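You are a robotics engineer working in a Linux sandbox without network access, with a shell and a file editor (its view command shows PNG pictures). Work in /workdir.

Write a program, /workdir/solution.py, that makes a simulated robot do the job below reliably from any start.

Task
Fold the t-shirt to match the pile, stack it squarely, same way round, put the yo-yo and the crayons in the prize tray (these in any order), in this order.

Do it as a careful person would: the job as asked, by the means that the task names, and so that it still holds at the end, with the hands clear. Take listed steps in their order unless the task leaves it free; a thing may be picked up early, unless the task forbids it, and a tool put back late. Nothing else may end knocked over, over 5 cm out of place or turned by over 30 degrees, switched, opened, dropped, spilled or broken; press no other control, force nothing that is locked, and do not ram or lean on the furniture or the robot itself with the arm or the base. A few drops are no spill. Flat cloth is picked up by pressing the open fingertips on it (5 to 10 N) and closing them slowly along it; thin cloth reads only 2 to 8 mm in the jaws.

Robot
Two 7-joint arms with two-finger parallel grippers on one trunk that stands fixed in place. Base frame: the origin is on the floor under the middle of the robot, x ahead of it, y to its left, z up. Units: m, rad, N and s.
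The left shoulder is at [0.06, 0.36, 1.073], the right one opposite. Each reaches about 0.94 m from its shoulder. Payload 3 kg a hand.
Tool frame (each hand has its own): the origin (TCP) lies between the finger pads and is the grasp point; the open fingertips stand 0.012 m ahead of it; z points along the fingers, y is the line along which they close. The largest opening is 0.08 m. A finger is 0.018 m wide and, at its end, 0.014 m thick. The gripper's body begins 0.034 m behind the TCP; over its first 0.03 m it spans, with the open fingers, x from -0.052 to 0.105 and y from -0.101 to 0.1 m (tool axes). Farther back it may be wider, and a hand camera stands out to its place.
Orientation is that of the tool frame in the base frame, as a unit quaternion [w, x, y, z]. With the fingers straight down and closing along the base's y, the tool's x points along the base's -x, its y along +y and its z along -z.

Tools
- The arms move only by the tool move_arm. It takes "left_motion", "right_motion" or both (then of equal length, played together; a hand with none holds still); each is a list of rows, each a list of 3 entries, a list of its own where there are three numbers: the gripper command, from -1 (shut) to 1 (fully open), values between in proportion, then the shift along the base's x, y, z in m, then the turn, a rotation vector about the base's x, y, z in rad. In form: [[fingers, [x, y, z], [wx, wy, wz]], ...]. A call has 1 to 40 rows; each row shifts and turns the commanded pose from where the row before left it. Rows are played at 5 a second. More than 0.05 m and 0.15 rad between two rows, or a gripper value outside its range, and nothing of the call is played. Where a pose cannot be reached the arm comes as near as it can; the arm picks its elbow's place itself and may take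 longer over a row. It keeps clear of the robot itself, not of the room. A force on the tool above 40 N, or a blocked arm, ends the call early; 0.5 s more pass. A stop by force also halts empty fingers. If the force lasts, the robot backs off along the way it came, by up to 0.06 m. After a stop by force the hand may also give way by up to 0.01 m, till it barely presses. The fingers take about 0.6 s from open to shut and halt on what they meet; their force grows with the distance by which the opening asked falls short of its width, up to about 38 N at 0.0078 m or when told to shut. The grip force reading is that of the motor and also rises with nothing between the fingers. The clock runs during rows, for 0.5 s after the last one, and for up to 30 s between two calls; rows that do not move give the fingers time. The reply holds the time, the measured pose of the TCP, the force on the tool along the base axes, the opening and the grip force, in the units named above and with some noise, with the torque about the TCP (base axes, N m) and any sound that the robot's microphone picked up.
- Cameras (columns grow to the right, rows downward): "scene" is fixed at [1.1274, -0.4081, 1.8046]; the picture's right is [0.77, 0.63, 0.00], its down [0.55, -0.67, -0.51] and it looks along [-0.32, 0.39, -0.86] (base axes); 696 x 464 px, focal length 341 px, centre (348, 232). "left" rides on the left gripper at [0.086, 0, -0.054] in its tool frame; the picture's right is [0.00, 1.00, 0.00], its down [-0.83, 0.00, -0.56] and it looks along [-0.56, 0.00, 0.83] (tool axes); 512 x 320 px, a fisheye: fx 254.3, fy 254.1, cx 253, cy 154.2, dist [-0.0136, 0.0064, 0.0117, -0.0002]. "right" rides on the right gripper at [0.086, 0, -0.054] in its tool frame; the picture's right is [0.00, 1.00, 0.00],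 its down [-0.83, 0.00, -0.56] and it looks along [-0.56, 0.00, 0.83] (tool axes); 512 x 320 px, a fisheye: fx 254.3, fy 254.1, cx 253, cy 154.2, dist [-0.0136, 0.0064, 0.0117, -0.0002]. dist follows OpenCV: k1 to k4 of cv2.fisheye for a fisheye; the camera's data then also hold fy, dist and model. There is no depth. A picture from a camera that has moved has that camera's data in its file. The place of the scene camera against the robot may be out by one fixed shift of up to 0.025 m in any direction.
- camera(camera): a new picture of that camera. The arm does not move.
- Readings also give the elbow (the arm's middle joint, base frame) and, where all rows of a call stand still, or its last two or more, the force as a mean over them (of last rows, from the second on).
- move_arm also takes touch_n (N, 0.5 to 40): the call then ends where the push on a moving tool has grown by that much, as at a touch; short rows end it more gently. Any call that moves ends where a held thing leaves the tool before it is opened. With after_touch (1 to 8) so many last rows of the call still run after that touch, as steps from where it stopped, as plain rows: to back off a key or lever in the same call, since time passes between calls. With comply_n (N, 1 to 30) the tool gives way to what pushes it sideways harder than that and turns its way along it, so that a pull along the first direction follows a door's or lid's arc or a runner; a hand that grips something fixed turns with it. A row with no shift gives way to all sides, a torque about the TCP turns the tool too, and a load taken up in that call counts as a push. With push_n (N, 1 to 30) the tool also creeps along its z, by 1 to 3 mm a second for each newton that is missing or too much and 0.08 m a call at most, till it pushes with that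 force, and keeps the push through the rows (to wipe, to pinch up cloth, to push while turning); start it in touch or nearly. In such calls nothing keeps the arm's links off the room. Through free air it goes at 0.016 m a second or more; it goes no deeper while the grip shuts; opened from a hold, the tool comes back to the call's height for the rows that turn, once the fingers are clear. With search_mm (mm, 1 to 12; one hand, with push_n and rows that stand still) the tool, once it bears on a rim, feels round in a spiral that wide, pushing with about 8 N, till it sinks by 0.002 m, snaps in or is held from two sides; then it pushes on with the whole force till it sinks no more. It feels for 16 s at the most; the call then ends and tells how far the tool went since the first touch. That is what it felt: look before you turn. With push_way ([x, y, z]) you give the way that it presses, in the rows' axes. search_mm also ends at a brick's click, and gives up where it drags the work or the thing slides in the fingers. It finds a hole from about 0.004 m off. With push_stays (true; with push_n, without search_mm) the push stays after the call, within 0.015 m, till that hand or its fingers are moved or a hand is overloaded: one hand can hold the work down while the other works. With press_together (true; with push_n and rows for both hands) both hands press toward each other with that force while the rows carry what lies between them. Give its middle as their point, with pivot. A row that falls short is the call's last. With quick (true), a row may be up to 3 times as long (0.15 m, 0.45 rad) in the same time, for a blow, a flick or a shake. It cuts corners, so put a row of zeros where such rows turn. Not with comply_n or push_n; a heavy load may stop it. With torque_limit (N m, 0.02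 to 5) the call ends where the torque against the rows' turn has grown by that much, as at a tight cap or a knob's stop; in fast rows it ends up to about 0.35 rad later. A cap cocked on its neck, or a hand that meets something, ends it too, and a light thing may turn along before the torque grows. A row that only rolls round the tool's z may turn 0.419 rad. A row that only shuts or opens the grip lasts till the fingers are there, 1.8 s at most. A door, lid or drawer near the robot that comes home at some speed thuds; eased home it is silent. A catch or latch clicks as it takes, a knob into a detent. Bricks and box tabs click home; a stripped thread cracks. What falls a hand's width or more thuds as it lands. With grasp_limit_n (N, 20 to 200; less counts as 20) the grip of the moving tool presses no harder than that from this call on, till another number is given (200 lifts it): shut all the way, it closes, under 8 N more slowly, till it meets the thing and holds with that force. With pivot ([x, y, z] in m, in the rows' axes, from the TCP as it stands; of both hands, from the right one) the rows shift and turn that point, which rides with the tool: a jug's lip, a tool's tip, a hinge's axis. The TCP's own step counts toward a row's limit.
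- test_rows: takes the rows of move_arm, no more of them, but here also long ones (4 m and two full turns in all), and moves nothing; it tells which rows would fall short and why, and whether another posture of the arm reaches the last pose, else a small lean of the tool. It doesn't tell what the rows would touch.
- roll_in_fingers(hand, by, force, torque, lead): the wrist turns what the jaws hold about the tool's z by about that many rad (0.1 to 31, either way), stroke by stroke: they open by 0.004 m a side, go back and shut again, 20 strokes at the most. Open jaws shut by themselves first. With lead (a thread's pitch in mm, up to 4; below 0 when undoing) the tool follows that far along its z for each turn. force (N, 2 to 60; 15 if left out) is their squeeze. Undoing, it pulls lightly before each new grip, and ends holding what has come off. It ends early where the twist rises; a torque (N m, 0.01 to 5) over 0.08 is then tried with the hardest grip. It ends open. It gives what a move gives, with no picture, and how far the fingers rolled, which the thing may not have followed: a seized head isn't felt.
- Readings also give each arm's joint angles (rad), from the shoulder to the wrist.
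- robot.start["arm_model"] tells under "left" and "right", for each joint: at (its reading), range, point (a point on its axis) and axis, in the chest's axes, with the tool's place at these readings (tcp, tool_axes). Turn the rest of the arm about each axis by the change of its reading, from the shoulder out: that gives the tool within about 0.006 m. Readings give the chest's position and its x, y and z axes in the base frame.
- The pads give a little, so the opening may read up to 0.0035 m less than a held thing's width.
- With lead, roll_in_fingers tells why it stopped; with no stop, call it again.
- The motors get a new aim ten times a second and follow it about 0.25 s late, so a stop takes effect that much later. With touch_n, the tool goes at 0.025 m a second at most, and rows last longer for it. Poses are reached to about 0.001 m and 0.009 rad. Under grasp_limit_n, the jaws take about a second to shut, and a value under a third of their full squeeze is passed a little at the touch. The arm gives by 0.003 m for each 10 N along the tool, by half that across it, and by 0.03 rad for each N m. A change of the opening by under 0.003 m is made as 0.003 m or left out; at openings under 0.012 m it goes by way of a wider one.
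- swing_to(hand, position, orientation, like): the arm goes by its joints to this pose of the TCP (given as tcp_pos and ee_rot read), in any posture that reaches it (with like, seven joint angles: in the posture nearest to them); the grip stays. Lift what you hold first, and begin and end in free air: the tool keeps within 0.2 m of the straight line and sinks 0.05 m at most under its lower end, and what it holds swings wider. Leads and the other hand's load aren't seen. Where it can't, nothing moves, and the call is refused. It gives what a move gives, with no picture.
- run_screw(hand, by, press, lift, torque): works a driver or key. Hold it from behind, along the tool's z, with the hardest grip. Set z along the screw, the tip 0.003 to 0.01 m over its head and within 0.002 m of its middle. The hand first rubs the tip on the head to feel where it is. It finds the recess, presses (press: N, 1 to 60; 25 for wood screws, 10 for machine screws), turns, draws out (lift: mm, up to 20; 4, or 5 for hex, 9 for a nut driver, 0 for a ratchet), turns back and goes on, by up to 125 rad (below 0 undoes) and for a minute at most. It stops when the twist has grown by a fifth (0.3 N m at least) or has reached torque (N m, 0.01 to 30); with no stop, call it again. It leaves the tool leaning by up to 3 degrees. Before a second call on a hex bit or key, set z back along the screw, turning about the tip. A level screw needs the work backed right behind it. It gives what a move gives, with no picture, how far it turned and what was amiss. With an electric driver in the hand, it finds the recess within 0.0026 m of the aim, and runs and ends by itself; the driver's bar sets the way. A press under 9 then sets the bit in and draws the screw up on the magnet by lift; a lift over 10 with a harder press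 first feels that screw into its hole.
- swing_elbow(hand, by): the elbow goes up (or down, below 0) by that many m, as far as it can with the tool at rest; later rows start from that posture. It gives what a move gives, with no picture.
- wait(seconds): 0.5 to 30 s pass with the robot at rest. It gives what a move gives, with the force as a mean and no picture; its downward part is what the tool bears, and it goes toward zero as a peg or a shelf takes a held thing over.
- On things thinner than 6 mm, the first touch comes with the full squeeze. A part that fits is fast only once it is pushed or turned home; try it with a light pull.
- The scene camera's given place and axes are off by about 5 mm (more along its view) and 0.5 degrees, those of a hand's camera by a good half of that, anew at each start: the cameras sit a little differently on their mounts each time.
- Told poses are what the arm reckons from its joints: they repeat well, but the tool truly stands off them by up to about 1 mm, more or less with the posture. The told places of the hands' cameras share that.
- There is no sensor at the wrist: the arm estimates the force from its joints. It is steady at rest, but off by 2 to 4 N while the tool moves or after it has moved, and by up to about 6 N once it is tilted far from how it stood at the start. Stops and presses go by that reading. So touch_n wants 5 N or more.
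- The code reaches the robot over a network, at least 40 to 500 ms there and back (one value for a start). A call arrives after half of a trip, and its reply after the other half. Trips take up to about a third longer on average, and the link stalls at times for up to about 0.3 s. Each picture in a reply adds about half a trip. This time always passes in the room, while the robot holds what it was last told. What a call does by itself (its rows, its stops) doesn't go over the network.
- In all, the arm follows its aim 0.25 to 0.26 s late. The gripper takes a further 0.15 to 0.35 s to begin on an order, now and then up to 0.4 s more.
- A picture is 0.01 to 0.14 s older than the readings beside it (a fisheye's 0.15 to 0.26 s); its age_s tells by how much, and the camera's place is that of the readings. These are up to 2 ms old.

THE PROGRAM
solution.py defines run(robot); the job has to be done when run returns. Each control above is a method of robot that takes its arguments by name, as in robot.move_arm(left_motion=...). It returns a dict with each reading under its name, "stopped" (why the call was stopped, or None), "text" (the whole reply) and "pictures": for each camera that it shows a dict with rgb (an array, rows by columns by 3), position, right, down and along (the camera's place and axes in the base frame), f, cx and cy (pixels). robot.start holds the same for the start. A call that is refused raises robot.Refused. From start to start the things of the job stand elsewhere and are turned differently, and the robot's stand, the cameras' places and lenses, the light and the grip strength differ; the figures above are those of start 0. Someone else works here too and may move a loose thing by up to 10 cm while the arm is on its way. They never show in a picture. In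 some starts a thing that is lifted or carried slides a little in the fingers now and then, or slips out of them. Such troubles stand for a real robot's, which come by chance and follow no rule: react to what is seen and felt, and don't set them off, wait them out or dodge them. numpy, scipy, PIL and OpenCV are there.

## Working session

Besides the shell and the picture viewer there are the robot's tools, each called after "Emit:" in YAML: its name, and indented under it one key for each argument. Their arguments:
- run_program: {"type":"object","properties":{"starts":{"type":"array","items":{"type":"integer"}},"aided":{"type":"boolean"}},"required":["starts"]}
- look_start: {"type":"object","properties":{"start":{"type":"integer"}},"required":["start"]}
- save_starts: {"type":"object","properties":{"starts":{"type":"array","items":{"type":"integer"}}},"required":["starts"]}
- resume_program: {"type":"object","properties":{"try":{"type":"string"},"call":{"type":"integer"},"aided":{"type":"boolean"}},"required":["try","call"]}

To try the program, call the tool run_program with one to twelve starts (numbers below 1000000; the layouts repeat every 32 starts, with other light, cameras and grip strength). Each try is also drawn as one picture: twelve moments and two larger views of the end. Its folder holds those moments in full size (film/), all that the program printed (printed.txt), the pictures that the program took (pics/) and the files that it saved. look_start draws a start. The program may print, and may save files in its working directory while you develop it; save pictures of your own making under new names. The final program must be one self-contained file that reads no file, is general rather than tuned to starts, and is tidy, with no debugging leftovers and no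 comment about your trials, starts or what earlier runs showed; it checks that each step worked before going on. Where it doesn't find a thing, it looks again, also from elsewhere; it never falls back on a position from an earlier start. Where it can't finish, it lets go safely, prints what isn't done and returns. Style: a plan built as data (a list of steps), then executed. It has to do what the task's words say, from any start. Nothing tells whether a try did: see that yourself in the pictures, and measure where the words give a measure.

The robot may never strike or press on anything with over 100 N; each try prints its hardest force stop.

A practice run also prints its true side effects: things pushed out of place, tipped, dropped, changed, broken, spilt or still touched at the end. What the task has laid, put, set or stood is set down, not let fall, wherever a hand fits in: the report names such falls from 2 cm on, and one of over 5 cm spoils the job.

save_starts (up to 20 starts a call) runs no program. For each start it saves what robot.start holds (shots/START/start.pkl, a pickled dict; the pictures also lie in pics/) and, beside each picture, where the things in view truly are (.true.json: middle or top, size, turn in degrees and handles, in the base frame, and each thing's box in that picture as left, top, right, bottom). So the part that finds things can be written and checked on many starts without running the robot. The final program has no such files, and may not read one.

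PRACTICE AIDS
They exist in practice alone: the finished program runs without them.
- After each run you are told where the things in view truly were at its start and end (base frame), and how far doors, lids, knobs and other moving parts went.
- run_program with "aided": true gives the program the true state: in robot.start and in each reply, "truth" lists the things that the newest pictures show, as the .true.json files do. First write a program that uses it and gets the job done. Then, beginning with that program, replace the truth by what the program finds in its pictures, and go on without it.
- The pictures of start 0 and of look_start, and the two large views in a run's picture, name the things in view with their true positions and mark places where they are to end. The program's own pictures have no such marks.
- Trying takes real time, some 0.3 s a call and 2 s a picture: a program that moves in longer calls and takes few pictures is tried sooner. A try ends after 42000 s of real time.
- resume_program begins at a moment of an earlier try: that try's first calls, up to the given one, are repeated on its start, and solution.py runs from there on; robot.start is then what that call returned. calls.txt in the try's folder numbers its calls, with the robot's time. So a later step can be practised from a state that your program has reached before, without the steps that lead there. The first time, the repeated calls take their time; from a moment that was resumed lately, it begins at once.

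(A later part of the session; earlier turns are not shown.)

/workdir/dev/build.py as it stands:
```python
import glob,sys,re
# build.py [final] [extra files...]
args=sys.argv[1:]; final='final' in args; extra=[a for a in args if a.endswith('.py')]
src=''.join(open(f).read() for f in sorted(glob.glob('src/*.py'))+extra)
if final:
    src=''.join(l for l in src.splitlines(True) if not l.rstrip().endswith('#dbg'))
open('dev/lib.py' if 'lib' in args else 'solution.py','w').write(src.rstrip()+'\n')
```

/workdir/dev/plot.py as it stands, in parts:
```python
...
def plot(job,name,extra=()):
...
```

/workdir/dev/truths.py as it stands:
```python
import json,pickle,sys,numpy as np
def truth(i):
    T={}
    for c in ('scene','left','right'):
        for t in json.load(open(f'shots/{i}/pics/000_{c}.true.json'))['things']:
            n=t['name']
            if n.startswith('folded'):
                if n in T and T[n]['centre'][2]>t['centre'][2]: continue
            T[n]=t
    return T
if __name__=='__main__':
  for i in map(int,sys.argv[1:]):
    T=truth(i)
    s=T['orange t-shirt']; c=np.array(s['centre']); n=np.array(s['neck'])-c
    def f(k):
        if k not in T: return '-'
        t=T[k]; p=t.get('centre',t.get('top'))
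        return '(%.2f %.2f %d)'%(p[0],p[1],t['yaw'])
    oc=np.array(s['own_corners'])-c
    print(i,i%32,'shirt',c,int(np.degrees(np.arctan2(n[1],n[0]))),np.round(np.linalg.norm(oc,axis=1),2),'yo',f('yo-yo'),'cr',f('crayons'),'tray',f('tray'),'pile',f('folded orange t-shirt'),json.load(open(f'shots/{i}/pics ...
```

```bash
cd /workdir && ls runs/052_start416 runs/052_start416/pics && cat runs/052_start416/printed.txt && cat src/c_arms.py
```

```text
runs/052_start416:
calls.txt
film
film.png
pics
printed.txt
solution.py

runs/052_start416/pics:
000_left.json
000_left.png
000_right.json
000_right.png
000_scene.json
000_scene.png
002_left.json
002_left.png
003_right.json
003_right.png
006_right.json
006_right.png
008_right.json
008_right.png
023_right.json
023_right.png
Trouble: there is no room within reach to spread the shirt
Not done: choose where to spread the shirt; move the toys out of the way; lay the shirt flat; fold its sides under; see that they are even; slide the pile to where both hands reach it; fold the shirt in half onto the pile; see that it lies neatly; bring the tray within reach; put the crayons in the tray; put the yo-yo in the tray; see that both toys lie in the tray
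# ---------------------------------------------------------------- the arms
# A pose is [x, y, z, yaw, lean x, lean y]. At yaw 0 the jaws close along y and the camera is on the robot's side;
# the lean is how far, and which way, the fingers point away from straight down.

SIDE = {'left': 1, 'right': -1}
OTHER = {'left': 'right', 'right': 'left'}
SHOULDER = {hand: np.array([0.06, 0.36 * side, 1.073]) for hand, side in SIDE.items()}
WRIST_BACK, WRIST_ASIDE = 0.207, 0.088
EASY_STRETCH, UTMOST_STRETCH, SAFE_STRETCH = (0.26, 0.695), (0.26, 0.714), (0.24, 0.715)
UPRIGHT_REACH, LEANING_REACH, RAISED_REACH = (0.31, 0.78), (0.22, 0.85), (0.2, 0.89)
NEAR_HAND_REACH, FAR_HAND_REACH, STACKING_REACH = (0.33, 0.85), (0.25, 0.77), (0.23, 0.85)
YAW_MIDDLE, YAW_PLAY = -0.785, 2.65
FINGERTIP, WIDE_OPEN = 0.012, 0.08
CAMERA_PLACE, CAMERA_SIGHT = np.array([0.086, 0, -0.054]), unit([-0.36, 0, 0.93])
HAND_BALLS = np.array([[0, 0.065, -0.065], [0, -0.065, -0.065], [0.07, 0, -0.065], [0, 0, -0.14], [0, 0, -0.25]])
BALL_RADII = np.array([0.07, 0.07, 0.07, 0.09, 0.17])
ROW_TIME, OUT_OF_REACH = 0.2, 'out of reach'
LOOKOUT = {hand: np.array([0.52, 0.36 * side, 1.33, 0, -0.42, 0]) for hand, side in SIDE.items()}
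ASIDE = {hand: np.array([0.42, 0.58 * side, 1.25, 0, -0.2, 0]) for hand, side in SIDE.items()}


def tool_axes(pose):
    turn = Rotation.from_rotvec([pose[5], -pose[4], 0]) * Rotation.from_rotvec([0, 0, pose[3]])
    return turn.as_matrix() * [-1, 1, -1]


def overstretch(hand, position, leans, limits=EASY_STRETCH):
    """How much too near to the shoulder, or too far from it, the wrist would be."""
    tilt = length(leans)[..., None]
    fingers = np.concatenate([leans * np.sinc(tilt / np.pi), -np.cos(tilt)], -1)
    arm = position - WRIST_BACK * fingers - SHOULDER[hand]
    stretch = np.hypot((arm * fingers).sum(-1), length(np.cross(arm, fingers)) - WRIST_ASIDE)
    return np.maximum(np.maximum(limits[0] - stretch, stretch - limits[1]), 0)


def pose_at(hand, position, yaw, lean=(0, 0), level=False, limits=EASY_STRETCH):
    """A pose with as little added lean as the reach asks for. A level one keeps both fingertips equally high."""
    position = np.asarray(position, float)
    direction = way(yaw) if level else unit((position - SHOULDER[hand])[:2])
    added = np.linspace(-1.2, 1.2, 241)
    leans = lean + added[:, None] * direction
    allowed = (length(leans) <= max(0.8, length(lean))) & ((leans @ direction <= 0.43) | (not level))
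    cost = overstretch(hand, position, leans, limits) + 1e-3 * np.abs(added) + ~allowed
    return np.r_[position, yaw, leans[cost.argmin()]]


def reach_to_spare(hand, points, reach=LEANING_REACH):
    radius = length(np.asarray(points)[..., :2] - SHOULDER[hand][:2])
    return np.minimum(radius - reach[0], reach[1] - radius)


def middle_yaw(hand, position):
    return bearing(position[..., :2] - SHOULDER[hand][:2]) + SIDE[hand] * YAW_MIDDLE


def yaws_for(hand, position, closing):
    """The yaws within the wrist's range at which the jaws close along the given line."""
    middle = middle_yaw(hand, position)
    offsets = wrap(bearing(closing) + np.array([np.pi, -np.pi]) / 2 - middle)
    return middle + offsets[np.abs(offsets) < YAW_PLAY]


def hand_balls(path):
    """The room that a hand and its wrist want at each pose, as the middles of some balls."""
    return np.array([pose[:3] + HAND_BALLS @ tool_axes(pose).T for pose in path])


def crowding(one, other):
    return np.max(BALL_RADII + BALL_RADII[:, None] - length(one[:, None] - other[:, :, None]), initial=0)


def viewing_pose(hand, target, height):
    """The hand's camera looks at the target from that height: from straight above, or as nearly as the arm reaches."""
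    for share in np.arange(0, 0.7, 0.02):
        eye = target + at_height(share * (SHOULDER[hand] - target), height)
        lean = np.array([np.arctan2(target[0] - eye[0], height) + np.arcsin(CAMERA_SIGHT[0]), 0])
        position = eye - tool_axes(np.r_[eye, 0, lean]) @ CAMERA_PLACE
        if not overstretch(hand, position, lean, (0, EASY_STRETCH[1])):
            break
    return pose_at(hand, position, 0, lean)


def shifted(hand, pose, by):
    return pose_at(hand, pose[:3] + by, pose[3], pose[4:])


class Arms:
    def __init__(self, robot):
        self.robot, self.reading, self.casts = robot, robot.start, {}
        self.gap = {hand: self.width(hand) for hand in SIDE}
        self.gap = {h: 0. if robot.start[h + '_grasp_force'] > 3 else self.gap[h] for h in SIDE}; self.calls = self.shots = 0; self.t0 = time.time(); self.truth = {}  #dbg

    def width(self, hand):
        return self.reading[hand + '_gripper_width']

    def pose(self, hand):
        position = np.array(self.reading[hand + '_tcp_pos'])
        axes = Rotation.from_quat(np.roll(self.reading[hand + '_ee_rot'], -1)).as_matrix()
        lean = axes[:2, 2] / np.sinc(np.arccos(np.clip(-axes[2, 2], -1, 1)) / np.pi)
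        yaw = bearing(-Rotation.from_rotvec([-lean[1], lean[0], 0]).apply(axes[:, 0]))
        middle = middle_yaw(hand, position)
        return np.r_[position, middle + wrap(yaw - middle), lean]

    def rows(self, hand, poses):
        axes = [tool_axes(pose) for pose in poses]
        fingers = float(np.clip(2 * self.gap[hand] / WIDE_OPEN - 1, -1, 1))
        return [[fingers, (poses[i + 1] - poses[i])[:3].tolist(),
                 Rotation.from_matrix(axes[i + 1] @ axes[i].T).as_rotvec().tolist()] for i in range(len(poses) - 1)]

    def play(self, rows, **options):
        """Returns why the rows were cut short, if they were."""
        for first in range(0, max(map(len, rows.values())), 40):
            motions = {hand + '_motion': own[first:first + 40] for hand, own in rows.items()}
            self.reading = self.robot.move_arm(**motions, **options)
            d = self.reading; self.calls += 1; log('%3d %-10s t=%.1f r=%.0f' % (self.calls, [n for n in (sys._getframe(k).f_code.co_name for k in range(2, 7)) if n not in ('play', 'follow', 'move', 'jaws', '<listcomp>')][0][:10], d['clock'], time.time() - self.t0), *['%s %s F%s w%.1f q%s' % (h[0], self.pose(h), d[h + '_contact_force'], d[h + '_gripper_width'] * 1e3, np.round(d[h + '_joint angles'], 1)) for h in rows], (d['stopped'] or '')[:70], [l[:260] for l in d['text'].split('\n') if 'reach' in l or 'sound' in l or 'thud' in l] or '')  #dbg
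            if self.reading['stopped'] or OUT_OF_REACH in self.reading['text']:
                return self.reading['stopped'] or OUT_OF_REACH
        return None

    def move(self, paths, speed=0.22, ease=1, **options):
        """The hands go together through their poses. Ease is the number of rows over which the speed changes."""
        paths = {hand: np.atleast_2d(path) for hand, path in paths.items()}
        count = max(map(len, paths.values()))
        stops = np.stack([np.vstack([self.pose(hand), path] + [path[-1]] * (count - len(path)))
                          for hand, path in paths.items()], 1)
        track = [stops[:1]] * ease
        for start, end in zip(stops, stops[1:]):
            step = end - start
            seconds = max(length(step[:, :3]).max() / speed, length(step[:, 3:] * [1, 1.2, 1.2]).max() / 0.65, ROW_TIME)
            track.append(np.linspace(start, end, int(np.ceil(seconds / ROW_TIME)) + 1)[1:])
        track = np.concatenate(track + [stops[-1:]] * (ease - 1))
        track = np.array([track[i:i + ease].mean(0) for i in range(len(track) - ease + 1)])
        track = np.array([[pose_at(hand, pose[:3], pose[3], pose[4:], limits=SAFE_STRETCH)
                           for hand, pose in zip(paths, poses)] for poses in track])
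        for _ in range(3):
            stopped = self.follow(list(paths), track, **options)
            now = np.array([self.pose(hand) for hand in paths])
            reached = length((track - now)[..., :3]).sum(1).argmin()
            if stopped != OUT_OF_REACH or reached > len(track) - 3:
                break
            track = np.concatenate([[now], track[reached + 2:]])
        if not options and length((track[-1] - now)[:, :3]).max() > 0.015:
            raise Trouble(f'a move ended early ({stopped})')
        return stopped

    def follow(self, hands, track, **options):
        """Plays a track of poses, with any step that is too long for a row split up."""
        steps = np.diff(track, axis=0)
        sizes = np.maximum(length(steps[..., :3]) / 0.049, length(steps[..., 3:] * [1, 1.2, 1.2]) / 0.135).max(1)
        pieces = [np.linspace(start, end, int(size) + 2)[1:] for start, end, size in zip(track, track[1:], sizes)]
        track = np.concatenate([track[:1], *pieces])
        return self.play({hand: self.rows(hand, track[:, i]) for i, hand in enumerate(hands)}, **options)

    def shortfall(self, paths):
        """By how much the arms would miss these poses, going there from where they are. An idle one goes aside."""
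        motions, count = {}, max(map(len, paths.values()))
        for hand in SIDE:
            path = paths.get(hand, [ASIDE[hand]] * count)
            approach = np.linspace(self.pose(hand), shifted(hand, path[0], [0, 0, 0.12]), 7)
            approach[1:] = [pose_at(hand, pose[:3], pose[3], pose[4:]) for pose in approach[1:]]
            motions[hand + '_motion'] = self.rows(hand, [*approach, *path])
        misses = re.findall(r'short by (\S+) m and (\S+) rad', (text := self.robot.test_rows(**motions)['text']))
        self.calls += 1; log('%3d test' % self.calls, [p[0][3:] for p in paths.values()], text[:170].replace('\n', '|'))  #dbg
        return max((float(metres) + 0.1 * float(angle) for metres, angle in misses), default=float('short' in text))

    def jaws(self, hands, gap, **options):
        self.gap.update(dict.fromkeys(hands, gap))
        self.play({hand: self.rows(hand, [self.pose(hand)] * 2) for hand in hands}, **options)

    def touch_down(self, hand, distance, force=6):
        """Lowers the hand; returns whether it met something. One stop may be noise, so it takes two at one height."""
        lowest, last = self.pose(hand) - [0, 0, distance, 0, 0, 0], np.inf
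        while self.move({hand: lowest}, speed=0.008, touch_n=force):
            if last - self.pose(hand)[2] < 0.002:
                return True
            last = self.pose(hand)[2]
        return False

    def travel(self, goals, safe_z):
        """Through free air: up to the safe height, across, and down. Hands that are close draw apart to turn."""
        def ways_out(poses):
            between = np.sum([SIDE[hand] * at_height(pose, 0) for hand, pose in poses.items()], 0)
            apart = unit(between) * max(0, 0.36 - length(between)) / 2 * (len(poses) == 2)
            for hand, pose in poses.items():
                off_trunk = max(0, 0.3 - pose[0]) * (SIDE[hand] * pose[1] < 0.1)
                raised = shifted(hand, pose, [off_trunk, 0, max(0, safe_z - pose[2])])
                yield [raised, shifted(hand, raised, SIDE[hand] * apart)] if apart.any() else [raised]
        leaving, coming = ways_out({hand: self.pose(hand) for hand in goals}), ways_out(goals)
        self.move({hand: [*out, *back[::-1], goals[hand]] for hand, out, back in zip(goals, leaving, coming)}, ease=2)

    def untwist(self, hand):
        """With the hand in free air, brings a stray elbow back over the line from shoulder to hand."""
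        joints, pose = self.reading[hand + '_joint angles'], self.pose(hand)
        swing = -SIDE[hand] * float(bearing(pose[:3] - SHOULDER[hand]))
        if abs(joints[2]) > 0.55:
            like = [swing, 0, 0, joints[3], 0, joints[5], float(np.clip(swing + SIDE[hand] * pose[3], -2.8, 2.8))]
            with suppress(self.robot.Refused):
                self.calls += 1  #dbg
                self.reading = self.robot.swing_to(hand=hand, position=self.reading[hand + '_tcp_pos'],
                                                   orientation=self.reading[hand + '_ee_rot'], like=like)
            log('%3d untwist' % self.calls, hand, self.reading['clock'], np.round(joints, 1), np.round(self.reading[hand + '_joint angles'], 1), self.pose(hand) - pose, self.reading['stopped'])  #dbg

    def picture(self, hand, gap=WIDE_OPEN):
        if self.width(hand) < gap - 0.003:
            self.jaws([hand], gap)
        reply = self.robot.camera(camera=hand)
        self.calls += 1; self.shots += 1; p = reply['pictures'][hand]; name = 'p%03d_%s' % (self.shots, hand); pickle.dump(dict(p, truth=reply.get('truth')), open(name + '.pkl', 'wb')); cv2.imwrite(name + '.png', p['rgb'][..., ::-1]); log('%3d' % self.calls, name, *[{k: v for k, v in t.items() if k not in ('name', 'box', 'corners')} for t in reply.get('truth') or [] if t['name'] == 'orange t-shirt'])  #dbg
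        picture = Picture(reply['pictures'][hand], self.casts.get(hand))
        self.casts[hand] = picture.cast
        return picture
```

```bash
cd /workdir && cat src/e_work.py && cat dev/t_fake.py
```

```text
# ---------------------------------------------------------------- looking and handling

PINCH_GAP, PINCH_HEIGHT, PINCH_FORCE = 0.035, FINGERTIP + 0.0011, 25
HELD_WIDTH = 0.0008
SWING_ROWS = 6
# A lift, per waypoint: its share of the way across and of the way up.
LIFT = np.array([[0, 0], [0.02, 0.25], [0.2, 0.65], [0.45, 0.9], [0.7, 1.0]])
STRAIGHT_LIFT = np.array([[0, 0], [0, 0.5], [0, 0.95], [0.3, 1.0], [0.65, 1.0]])
# A lay keeps the hanging cloth slanting, so that its lower edge trails. Per waypoint: the way still to go and the
# height, each as a share of the hanging length plus a distance.
LAY = np.array([[1.0, 0.035, 1.0, 0.03], [0.74, 0.012, 0.87, 0.012], [0.37, 0.012, 0.58, 0.012],
                [0.09, 0.012, 0.24, 0.014], [0.0, 0.006, 0.0, 0.045], [0.0, 0.0, 0.0, 0.022]])


@dataclass
class Grip:
    """The line along which the jaws close, their route as rows of [x, y, height, turn], and any lean on the way."""
    closing: np.ndarray
    route: np.ndarray
    leans: np.ndarray = 0


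def fingertip_drop(tilt):
    """How far the lowest edge of the fingertips is below the tool's centre."""
    return FINGERTIP * np.cos(tilt) + 0.007 * abs(np.sin(tilt))


def descent(hanging, under_hand):
    """A lay's waypoints as (way to go, height), given the length of all that hangs and of the part under this hand."""
    heights = LAY[:, 2] * hanging + LAY[:, 3]
    to_go, marks = (LAY[:, ::2] * under_hand + LAY[:, 1::2])[::-1].T
    return np.c_[np.interp(heights, marks, to_go) + np.maximum(heights - marks[-1], 0), heights]


def lay_routes(places, goals, descents, direction, turn=None, base=0.0, lift=LIFT):
    """Routes that lift the cloth till it hangs free and lay it out in that direction, trailing behind the hands."""
    places, goals = np.array(places), np.array(goals)
    if turn is None:
        turn = wrap(bearing(goals[0] - goals[1]) - bearing(places[0] - places[1]))
    lays = np.array([[np.r_[goal - direction * back, base + up, turn] for back, up in waypoints]
                     for goal, waypoints in zip(goals, descents)])
    before, after, low = places.mean(0), lays[:, 0, :2].mean(0), PINCH_HEIGHT

    def lifted(place, top, across, up):
        offset = (1 - across) * (place - before) + across * turned(top[:2] - after, -turn)
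        middle = before + across * (after - before)
        return np.r_[middle + turned(offset, across * turn), low + up * (top[2] - low), across * turn]
    return [np.array([*(lifted(place, lay[0], *shares) for shares in lift), *lay]) for place, lay in zip(places, lays)]


class Worker:
    def __init__(self, robot):
        self.arms, self.table = Arms(robot), None
        self.home = self.berth = self.half_width = self.smooth_print = self.work_area = None
        self.first_corner = self.shirt = self.heading = self.strip = self.stacking = self.on_pile = None

    # ---- looking

    def look(self, target, distance, hand=None):
        """A picture from above the target. Unless a hand is named, the nearer one looks and the other makes room."""
        target = at_height(target, self.table.z)
        goals = {}
        if hand is None:
            hand = 'left' if target[1] > 0 else 'right'
            goals[OTHER[hand]] = ASIDE[OTHER[hand]]
        goals[hand] = viewing_pose(hand, target, distance)
        self.arms.gap[hand] = WIDE_OPEN
        self.arms.travel(goals, self.table.z + 0.14)
        for raised in goals:
            self.arms.untwist(raised)
        return self.arms.picture(hand)

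    def survey(self):
        self.arms.travel(LOOKOUT, 1.15)
        pictures = [self.arms.picture(hand) for hand in SIDE]
        z = height_where_views_agree(pictures, 'table', np.arange(0.55, 0.95, 0.005), GRID[::4, ::4])
        self.table = Table(pictures, z)
        extent = self.table.extent
        for ahead, aside in ((0.1, 0.22), (-0.15, 0.3), (0.25, 0.1)):
            for side in SIDE.values():
                pictures.append(self.look(extent.place(extent.size * [ahead, aside * side]), 0.6))
            self.table = Table(pictures, z)
            missing = {'shirt', 'pile', *HEIGHT} - set(self.table.things)
            log('survey', z, self.table.things)  #dbg
            if not missing:
                return
        raise Trouble('not found: ' + ', '.join(sorted(missing)))

    def feel_height(self, place, guess):
        """Touches down with the fingertips and returns the height of what they met."""
        hand = max(SIDE, key=lambda h: reach_to_spare(h, place, UPRIGHT_REACH))
        outward = bearing(place - SHOULDER[hand][:2])
        above = pose_at(hand, at_height(place, guess + FINGERTIP + 0.03), outward, level=True)
        self.arms.travel({**ASIDE, hand: above}, guess + 0.14)
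        if not self.arms.touch_down(hand, 0.1):
            raise Trouble('felt nothing to touch')
        pose = self.arms.pose(hand)
        self.arms.move({hand: above})
        return pose[2] - fingertip_drop(length(pose[4:]))

    def feel_table(self):
        places = GRID[::8, ::8].reshape(-1, 2)
        spare = np.max([reach_to_spare(hand, places, UPRIGHT_REACH) for hand in SIDE], 0)
        room = np.minimum(self.table.room(places), self.table.things['shirt'].outside(places))
        z = self.feel_height(places[np.minimum(spare, room).argmax()], self.table.z)
        rough, self.table = self.table, Table(self.table.pictures, z)
        self.table.things = {**rough.things, **self.table.things}
        log('table z', self.table.z)  #dbg

    def shirt_in(self, picture):
        table = self.table
        view = picture.from_above(table.z + 0.004)
        eye = picture.position
        toward_eye = (eye[:2] - GRID) * table.pile_height / (eye[2] - table.z)
        pile = np.minimum(*(table.things['pile'].outside(places) for places in (GRID, GRID + toward_eye))) < 0.012
        region = (table.from_edge > -0.05) & ~pile
        found = things_in(view, 'cloth', region)
        if not found:
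            return None
        shirt = Shirt(found[0], view, ~view['seen'] | ~region)
        table.things['shirt'] = Box.around(shirt.outline)
        draw(self, picture, shirt)  #dbg
        return shirt

    def see_shirt(self, height=0.6):
        target = self.table.things['shirt'].centre
        for distance in (height, 0.6, 0.6):
            shirt = self.shirt_in(self.look(target, distance))
            off_centre = length(self.table.things['shirt'].centre - target)
            if shirt and (off_centre < 0.15 if shirt.true_edge.all() else off_centre < 0.03 and distance >= 0.6):
                break
            target = self.table.things['shirt'].centre if shirt else self.table.extent.centre
        if not shirt:
            raise Trouble('the shirt is not in sight')
        return shirt

    # ---- handling cloth

    def postures(self, hand, grip):
        """Each way in which a hand could follow its route, as (cost, poses, room taken)."""
        free, closing = self.arms.gap[hand] > 0, grip.closing
        if not free:
            closing = way(self.arms.pose(hand)[3] + np.pi / 2)
        choices = [(abs(skew) * (1 if free else 0.3), yaw, tilt)
                   for skew, tilt in product(angles_about(0, 1.5, 0.37), (0, 0.4, -0.4, -0.7))
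                   for yaw in yaws_for(hand, grip.route[0], turned(closing, skew))
                   if free or abs(yaw - self.arms.pose(hand)[3]) < 1.6]
        for cost, yaw, tilt in choices:
            leans = tilt * way(yaw + grip.route[:, 3]) + grip.leans
            path = np.array([pose_at(hand, [x, y, self.table.z + z], yaw + turn, leans[i], free and i == 0)
                             for i, (x, y, z, turn) in enumerate(grip.route)])
            twist, slope = np.abs(path[:, 3] - middle_yaw(hand, path)).max(), abs(tool_axes(path[-1])[2, 1])
            cost += 0.1 * twist + 20 * max(0, twist - YAW_PLAY) + 0.5 * length(path[0, 4:]) + 0.1 * abs(tilt) + slope
            cost += 150 * overstretch(hand, path[:, :3], path[:, 4:]).max()
            DBG and log('     ', hand, round(yaw, 2), tilt, round(twist, 2), overstretch(hand, path[:, :3], path[:, 4:]).max(), [self.table.clash(pose, PINCH_GAP) for pose in path[[0, -1]]], cost)  #dbg
            path[0, 2] += fingertip_drop(length(path[0, 4:])) - FINGERTIP
            path[-1, 2] += max(0.026 * slope, 0.1 * slope - 0.02)
            cost += 100 * (free * self.table.clash(path[0], PINCH_GAP) + self.table.clash(path[-1], PINCH_GAP))
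            yield cost, path, hand_balls(path)

    def plan_paths(self, options, most_cost=2.5):
        """The poses for the best of the options (each a grip for one hand or both) that the arms can carry out."""
        plans = []
        for grips in options:
            ways = [[p for p in self.postures(hand, grip) if p[0] < most_cost] for hand, grip in grips.items()]
            for picks in product(*ways):
                costs, paths, balls = zip(*picks)
                paths, cost = dict(zip(grips, paths)), sum(costs)
                if len(picks) == 2:
                    crossed = (paths['right'] - paths['left'])[:, 1].max()
                    cost += 12 * crowding(*balls) + 20 * max(0, crossed - 0.07)
                plans.append((cost, paths))
                plans[-1] += (costs,)  #dbg
        plans.sort(key=lambda plan: plan[0])
        log('   path cost', [(round(p[0], 2), *np.round(p[2], 2).tolist()) for p in plans[:1]]); plans = [p[:2] for p in plans]  #dbg
        for cost, paths in plans[:30]:
            if cost < 6 and self.arms.shortfall(paths) < 0.004:
                return paths
        raise OutOfReach('the cloth is out of reach')

    def pinch(self, paths, gap=PINCH_GAP, thickness=HELD_WIDTH, step=0.009):
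        """The free hands press their open fingertips on the cloth where their paths begin, and shut them.

        A hand that catches less than the thickness tries again, with its path moved a step toward the middle."""
        arms = self.arms
        hands = [hand for hand in paths if arms.gap[hand]]
        idle = {hand: pose for hand, pose in ASIDE.items() if hand not in paths}
        arms.gap.update(dict.fromkeys(hands, gap))
        above = {hand: shifted(hand, paths[hand][0], [0, 0, 0.05]) for hand in hands}
        arms.travel({**idle, **above}, self.table.z + 0.14)
        for retries in (2, 1, 0):
            arms.move({hand: paths[hand][0] for hand in hands}, speed=0.05, ease=2)
            arms.jaws(hands, 0, grasp_limit_n=PINCH_FORCE)
            hands = [hand for hand in hands if arms.width(hand) < thickness]
            if not (hands and retries):
                break
            arms.jaws(hands, gap + 0.008)
            for hand in hands:
                middle = self.table.things['shirt'].centre if idle else paths[OTHER[hand]][:, :2]
                paths[hand][:, :3] += at_height(step * unit(middle - paths[hand][:, :2]), -0.0004)
            with suppress(Trouble):
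                arms.move({hand: shifted(hand, paths[hand][0], -0.04 * tool_axes(paths[hand][0])[:, 2])
                           for hand in hands}, speed=0.1)
        self.check_held(paths)

    def check_held(self, hands):
        for hand in hands:
            if self.arms.width(hand) < HELD_WIDTH:
                raise Trouble(f'the {hand} hand holds no cloth')

    def let_go(self, hands, stroke=(0, 0)):
        """Opens the jaws a little and strokes the pinched pleat over as they leave."""
        self.arms.jaws(hands, max(map(self.arms.width, hands)) + 0.02)
        poses = {hand: self.arms.pose(hand) for hand in hands}
        with suppress(Trouble):
            self.arms.move({hand: [shifted(hand, pose, at_height(stroke, up)) for up in (0.006, 0.05)]
                            for hand, pose in poses.items()}, speed=0.12)

    def lift_and_lay(self, paths, taut=False, speed=0.22):
        arms, top = self.arms, len(LIFT)
        arms.move({hand: path[1:top + 1] for hand, path in paths.items()}, speed, SWING_ROWS)
        self.check_held(paths)
        if taut:
            stretch = self.pull_taut()
            paths = {hand: [shifted(hand, pose, stretch[hand]) for pose in path] for hand, path in paths.items()}
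        snap(self)  #dbg
        arms.move({hand: path[top + 1:] for hand, path in paths.items()}, speed, SWING_ROWS - 1)
        self.check_held(paths)

    def pull_taut(self):
        """The hands draw apart till they feel the cloth. Returns the shifts that leave it just straight."""
        poses = {hand: self.arms.pose(hand) for hand in SIDE}
        outward = {hand: side * at_height(unit((poses['left'] - poses['right'])[:2]), 0) for hand, side in SIDE.items()}
        apart = {hand: shifted(hand, poses[hand], 0.035 * outward[hand]) for hand in SIDE}
        self.arms.move(apart, speed=0.012, touch_n=5)
        log('   taut', [round(length((self.arms.pose(h) - poses[h])[:3]), 4) for h in SIDE])  #dbg
        return {hand: (self.arms.pose(hand) - poses[hand])[:3] - 0.003 * outward[hand] for hand in SIDE}


def snap(w):  #dbg
    p = w.arms.robot.camera(camera='scene')['pictures']['scene']; w.arms.calls += 1; w.arms.shots += 1; cv2.imwrite('s%03d.png' % w.arms.shots, p['rgb'][..., ::-1])  #dbg
def draw(w, picture, shirt=None, marks=(), z=0.004, centre=None, size=(300, 240), tag=''):  #dbg
    im = cv2.remap(np.ascontiguousarray(picture.rgb[..., ::-1]), *picture.pixels(at_height(GRID, w.table.z + z)), cv2.INTER_LINEAR)  #dbg
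    px = lambda p: tuple(np.rint((p - ORIGIN) / CELL).astype(int)[::-1].tolist())  #dbg
    if shirt:  #dbg
        centre = w.table.things['shirt'].centre; tag += ' %.2f' % shirt.merit(shirt.neck, shirt.angle)  #dbg
        for p, g in list(zip(shirt.place(PATTERN), shirt.gaps))[::2]: cv2.circle(im, px(p), 0, (255, 0, 0) if g < 0.018 else (0, 0, 255), -1)  #dbg
    for p in marks: cv2.circle(im, px(p), 0, (255, 255, 255), -1)  #dbg
    im = cv2.getRectSubPix(im, size, tuple(map(float, px(centre))))[::-1, ::-1].copy()  #dbg
    cv2.putText(im, tag, (2, size[1] - 4), 0, 0.4, (0, 255, 255), 1); cv2.imwrite('o%03d.png' % w.arms.shots, im)  #dbg
import sys,os,time,io,contextlib,traceback
sys.path.insert(0,'/workdir/dev')
import lib
from lib import *
from fake import Fake
from multiprocessing import Pool
lib.ROUNDING=np.zeros(2); REAL=lib.attempt; from pickle import dump as pickle_dump
def one(st):
    os.chdir('/workdir'); r=Fake(st); d='tmp/f_start%d'%st; os.makedirs(d,exist_ok=True); os.chdir(d); t=time.time(); lib.LOG=open('log.txt','w'); out=io.StringIO()
    for f in os.listdir('.'):
        if f!='log.txt': os.remove(f)
    if len(sys.argv)>4: lib.pickle=type('P',(),{'dump':staticmethod(lambda *a:0)})
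    from plot import plot
    def attempt(job,action,real=REAL):
        ok=real(job,action)
        if job.table and 'pile' in job.table.things and not os.path.exists('plot.png') and (not ok or action is Job.fetch_pile):
            plot(job,str(st)); job.arms.robot.Refused; pickle_dump(job,open('job.pkl','wb'))
            if os.environ.get('STOP'): raise SystemExit
        return ok
    lib.attempt=attempt
    try:
        with contextlib.redirect_stdout(out): run(r)
    except SystemExit: pass
    except Exception: out.write(traceback.format_exc()[-700:])
    ok=[r.th['tray'].outside(r.th[n].centre)<-.02 for n in TOYS]; e=r.th['pile'].local(r.xy)
    return '%d %.0fs sim%.0f %s toys%s off%s %s'%(st,time.time()-t,r.d['clock'],' '.join(r.events),sum(ok),np.round((e.max(0)+e.min(0))/2,3),out.getvalue().strip().replace('\n','|'))
if __name__=='__main__':
    from variants import variants
    S=sorted(v[0] for v in variants().values()) if sys.argv[1]=='all' else list(map(int,sys.argv[1:]))
    if sys.argv[1]=='all': sys.argv+=[0]*4
    cv2.setNumThreads(1)
    with Pool(2) as p:
        for l in p.imap(one,S): print(l,flush=True)
```

```bash
cd /workdir && python3 dev/build.py lib >/dev/null; cp old/solution_final_040.py solution.py; STOP=1 OMP_NUM_THREADS=1 python3 dev/t_fake.py 416 418 400 226; python3 - <<'E'
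import cv2,numpy as np
ims=[cv2.imread('/workdir/tmp/f_start%d/plot.png'%s) for s in (416,418,400,226)]
print([i.shape for i in ims])
cv2.imwrite('/workdir/tmp/m.png',np.vstack([np.hstack(ims[:2]),np.hstack(ims[2:])]))
E
cat dev/plot.py; cat dev/variants.py
```

```text
416 19s sim305 cr17 yr17 diag!crayons flat!leaf side strip one!edge toys0 off[0.162 0.385] 
418 23s sim293 cr17 yr17 diag flat side strip one!edge toys0 off[0.233 0.368] 
400 23s sim231 cr17 yr17 diag flat!leaf side strip toys0 off[0.108 0.687] Trouble: there is no room for the pile where both hands reach
226 17s sim231 cr17 yr17 diag flat side strip toys0 off[0.114 0.692] Trouble: the sides are not folded evenly
[(440, 740, 3), (440, 740, 3), (440, 740, 3), (440, 740, 3)]
from lib import *
def plot(job,name,extra=()):
    t=job.table; im=np.zeros(GRID.shape[:2]+(3,),np.uint8); im[t.top]=(90,140,90); im[t.fixtures]=(200,200,200)
    px=lambda p: np.int32(np.rint((np.asarray(p)-ORIGIN)/CELL))[...,::-1]
    for h in SIDE:
        for r in (.25,.85,.9): cv2.circle(im,px(SHOULDER[h][:2]).tolist(),int(r/CELL),(255,255,0) if h=='left' else (255,0,255),1)
    for n,b in t.things.items(): cv2.polylines(im,[px(b.corners())],True,(0,140,255) if n in('pile','shirt') else (0,0,255),2)
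    for b in (job.berth,*extra):
        if b: cv2.polylines(im,[px(b.corners())],True,(255,255,255),1)
    im=im[120:560,100:840][::-1,::-1].copy(); cv2.putText(im,name,(5,60),0,1.2,(0,255,255),2); cv2.imwrite('plot.png',im)
import os,sys,collections,numpy as np
sys.path.insert(0,'/workdir/dev')
from truths import truth
def variants():
    V=collections.defaultdict(list)
    for s in sorted(map(int,os.listdir('/workdir/shots'))):
        T=truth(s); V[(s%32,*np.round(T['orange t-shirt']['centre'][:2],3).tolist())].append(s)
    return V
if __name__=='__main__':
    V=variants(); n=collections.Counter(map(len,V.values())); print(len(V),sorted(n.items()))
    if len(sys.argv)>1:
        for l in range(32): print(l,*['%s%s'%(k[1:],v[:1]+[len(v)]) for k,v in V.items() if k[0]==l])
```

View /workdir/runs/052_start416/pics/000_scene.png

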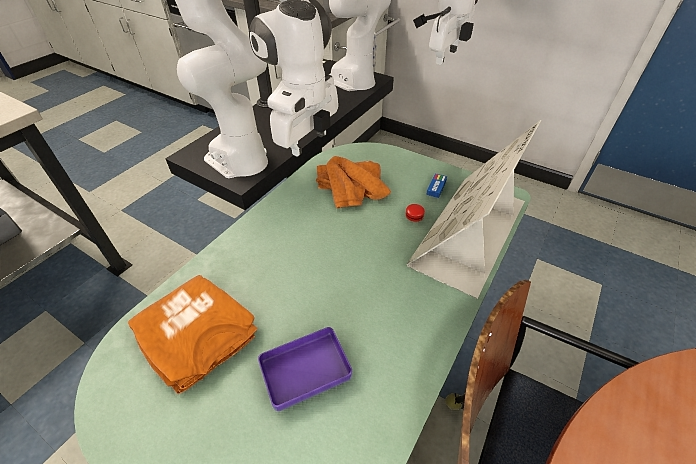

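View /workdir/tmp/m.png

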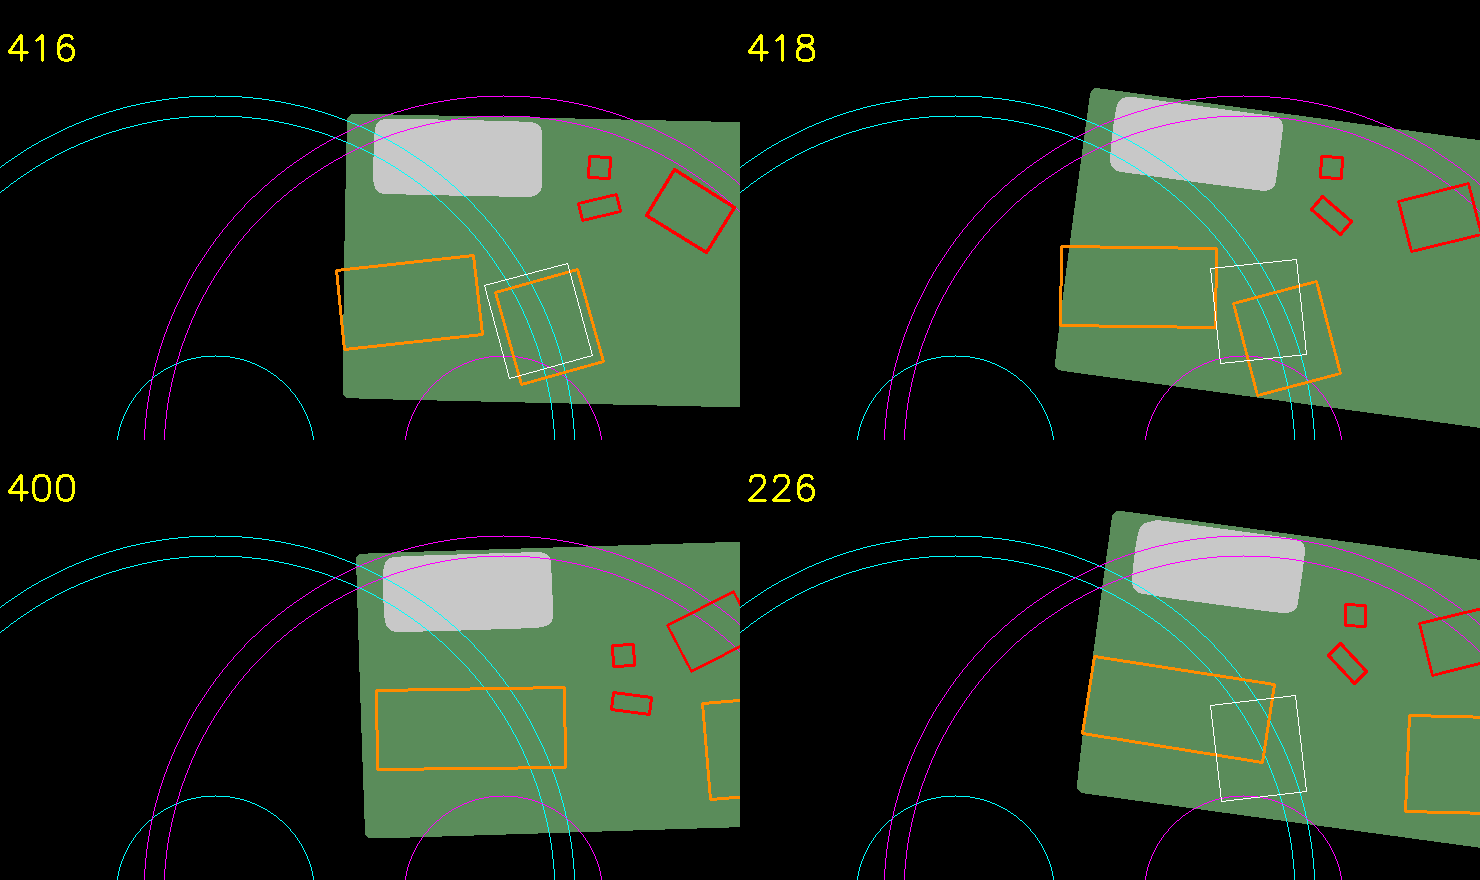

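```bash
cd /workdir && python3 dev/variants.py 1 | cut -c1-260; grep -v "All done" tmp/fake_040.txt | cut -c1-220
```

```text
126 [(1, 42), (2, 30), (3, 15), (4, 19), (5, 7), (6, 5), (7, 2), (8, 4), (11, 2)]
0 (0.716, 0.252)[0, 2] (0.416, 0.249)[32, 1] (0.468, 0.099)[64, 4] (0.412, 0.549)[320, 1] (0.423, -0.251)[416, 1] (0.519, 0.05)[1024, 1] (0.716, 0.253)[1056, 2]
1 (0.424, -0.016)[1, 2] (0.505, 0.53)[33, 2] (0.198, 0.791)[97, 5] (0.197, 0.791)[225, 2] (0.57, -0.074)[417, 2]
2 (0.472, -0.061)[2, 3] (0.627, -0.03)[34, 4] (0.504, -0.216)[226, 2] (0.46, -0.161)[418, 1] (0.583, 0.026)[1058, 1] (0.496, 0.137)[1090, 1] (0.484, 0.038)[1122, 1]
3 (0.458, 0.085)[3, 11]
4 (0.477, 0.407)[4, 5] (0.478, 0.407)[68, 2] (0.522, 0.256)[356, 1] (0.577, 0.404)[1092, 1] (0.471, 0.207)[1124, 1]
5 (0.754, -0.092)[5, 4] (0.551, 0.06)[37, 3] (0.642, 0.524)[69, 3] (0.507, 0.004)[229, 1] (0.474, 0.303)[1061, 1] (0.786, 0.59)[1093, 1]
6 (0.687, 0.275)[6, 4] (0.544, 0.343)[38, 4] (0.532, 0.243)[70, 1] (0.6, 0.386)[1062, 1]
7 (0.464, 0.617)[7, 3] (0.461, 0.417)[39, 4] (0.564, 0.616)[359, 1] (0.558, 0.216)[1031, 1] (0.414, 0.668)[1095, 1]
8 (0.491, 0.104)[8, 1] (0.549, -0.145)[40, 1] (0.5, -0.196)[72, 5] (0.639, 0.158)[104, 3] (0.542, 0.055)[1064, 1]
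9 (0.452, 0.266)[9, 4] (0.536, -0.039)[41, 2] (0.541, 0.061)[1001, 2] (0.544, 0.111)[1033, 3]
10 (0.454, 0.37)[10, 4] (0.551, 0.571)[42, 2] (0.705, 0.323)[202, 2] (0.651, 0.572)[330, 1] (0.653, 0.472)[1002, 3]
11 (0.526, 0.204)[11, 4] (0.493, 0.049)[75, 5] (0.426, 0.192)[1067, 2]
12 (0.453, 0.114)[12, 2] (0.607, 0.15)[44, 4] (0.562, 0.204)[76, 5] (0.463, 0.214)[1068, 1]
13 (0.556, 0.213)[13, 3] (0.556, 0.214)[45, 1] (0.509, 0.267)[77, 8]
14 (0.583, 0.274)[14, 3] (0.463, 0.636)[46, 1] (0.583, 0.275)[78, 4] (0.521, 0.129)[334, 1] (0.538, 0.328)[366, 2]
15 (0.573, 0.316)[15, 2] (0.48, 0.113)[47, 6] (0.525, 0.265)[367, 2] (0.625, 0.268)[1103, 1]
16 (0.412, -0.084)[16, 6] (0.529, 0.376)[80, 1] (0.71, 0.516)[208, 2] (0.427, -0.283)[400, 4]
17 (0.52, 0.259)[17, 4] (0.559, 0.106)[49, 4] (0.527, 0.359)[369, 2] (0.619, 0.252)[1073, 1]
18 (0.472, 0.361)[18, 6] (0.437, 0.207)[50, 3] (0.482, 0.262)[370, 2]
19 (0.467, 0.15)[19, 11]
20 (0.414, 0.112)[20, 4] (0.563, 0.263)[52, 5] (0.464, 0.163)[308, 1] (0.564, 0.163)[1140, 1]
21 (0.581, 0.139)[21, 8] (0.541, 0.291)[53, 2] (0.481, 0.145)[373, 1]
22 (0.499, 0.168)[22, 3] (0.448, 0.119)[86, 6] (0.551, 0.317)[1078, 2]
23 (0.447, 0.537)[23, 3] (0.647, 0.638)[55, 2] (0.598, 0.187)[87, 4] (0.598, 0.188)[375, 1] (0.448, 0.437)[1015, 1]
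24 (0.435, 0.237)[24, 8] (0.59, 0.145)[88, 3]
25 (0.476, 0.149)[25, 7] (0.471, 0.299)[57, 3] (0.474, 0.199)[1145, 1]
26 (0.43, 0.127)[26, 4] (0.473, -0.025)[58, 1] (0.588, 0.27)[346, 1] (0.53, 0.122)[1018, 1] (0.483, 0.175)[1050, 2] (0.488, 0.275)[1146, 1]
27 (0.512, 0.136)[27, 2] (0.424, 0.026)[59, 4] (0.401, 0.224)[315, 4] (0.489, 0.335)[1083, 1]
28 (0.524, 0.35)[28, 7] (0.52, 0.25)[316, 3]
29 (0.465, 0.383)[29, 5] (0.465, 0.384)[61, 1] (0.517, 0.234)[317, 2] (0.565, 0.384)[1021, 2]
30 (0.459, 0.268)[30, 8] (0.444, 0.019)[1054, 2]
31 (0.547, 0.121)[31, 2] (0.447, 0.111)[63, 6] (0.428, 0.31)[319, 2]
5 11s sim44  toys0 off[0.126 0.662] Trouble: not found: pile|Trouble: not found: pile|Not done: find the things on the table; feel the height of the table; measure the pile; choose where to spread the shirt; move the toy
69 7s sim124  toys0 off[0.029 0.691] Trouble: the print on the pile does not show|Trouble: the print on the pile does not show|Trouble: the print on the pile does not show|Not done: measure the pile; choose where to spre
97 5s sim62  toys0 off[0.05  0.656] Trouble: there is no room within reach to spread the shirt|Not done: choose where to spread the shirt; move the toys out of the way; lay the shirt flat; fold its sides under; see that 
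208 11s sim42  toys0 off[0.04  0.609] Trouble: not found: pile|Trouble: not found: pile|Not done: find the things on the table; feel the height of the table; measure the pile; choose where to spread the shirt; move the t
225 4s sim62  toys0 off[0.049 0.657] Trouble: there is no room within reach to spread the shirt|Not done: choose where to spread the shirt; move the toys out of the way; lay the shirt flat; fold its sides under; see that
226 30s sim414 cr17 yr17 diag flat side strip turned!edge turned!edge turned!edge toys0 off[0.173 0.997] Trouble: the sides are not folded evenly|Trouble: the shirt is not in sight|Trouble: the shirt is not in sight|Trou
1008 26s sim244 cr17 yr17 diag flat!leaf side strip toys0 off[0.192 0.681] Trouble: there is no room for the pile where both hands reach|Trouble: there is no room for the pile where both hands reach|Trouble: there is no 
1058 71s sim851 yr17 diag!yo-yo flat side strip turned turned one!yo-yo one!yo-yo+tray one!yo-yo+tray one!yo-yo+tray one!yo-yo+tray one!yo-yo+tray one!yo-yo+tray one!yo-yo+tray one!yo-yo+tray one!yo-yo+tray one!yo-yo+tra
1093 12s sim42  toys0 off[0.033 0.674] Trouble: not found: pile|Trouble: not found: pile|Not done: find the things on the table; feel the height of the table; measure the pile; choose where to spread the shirt; move the 
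```

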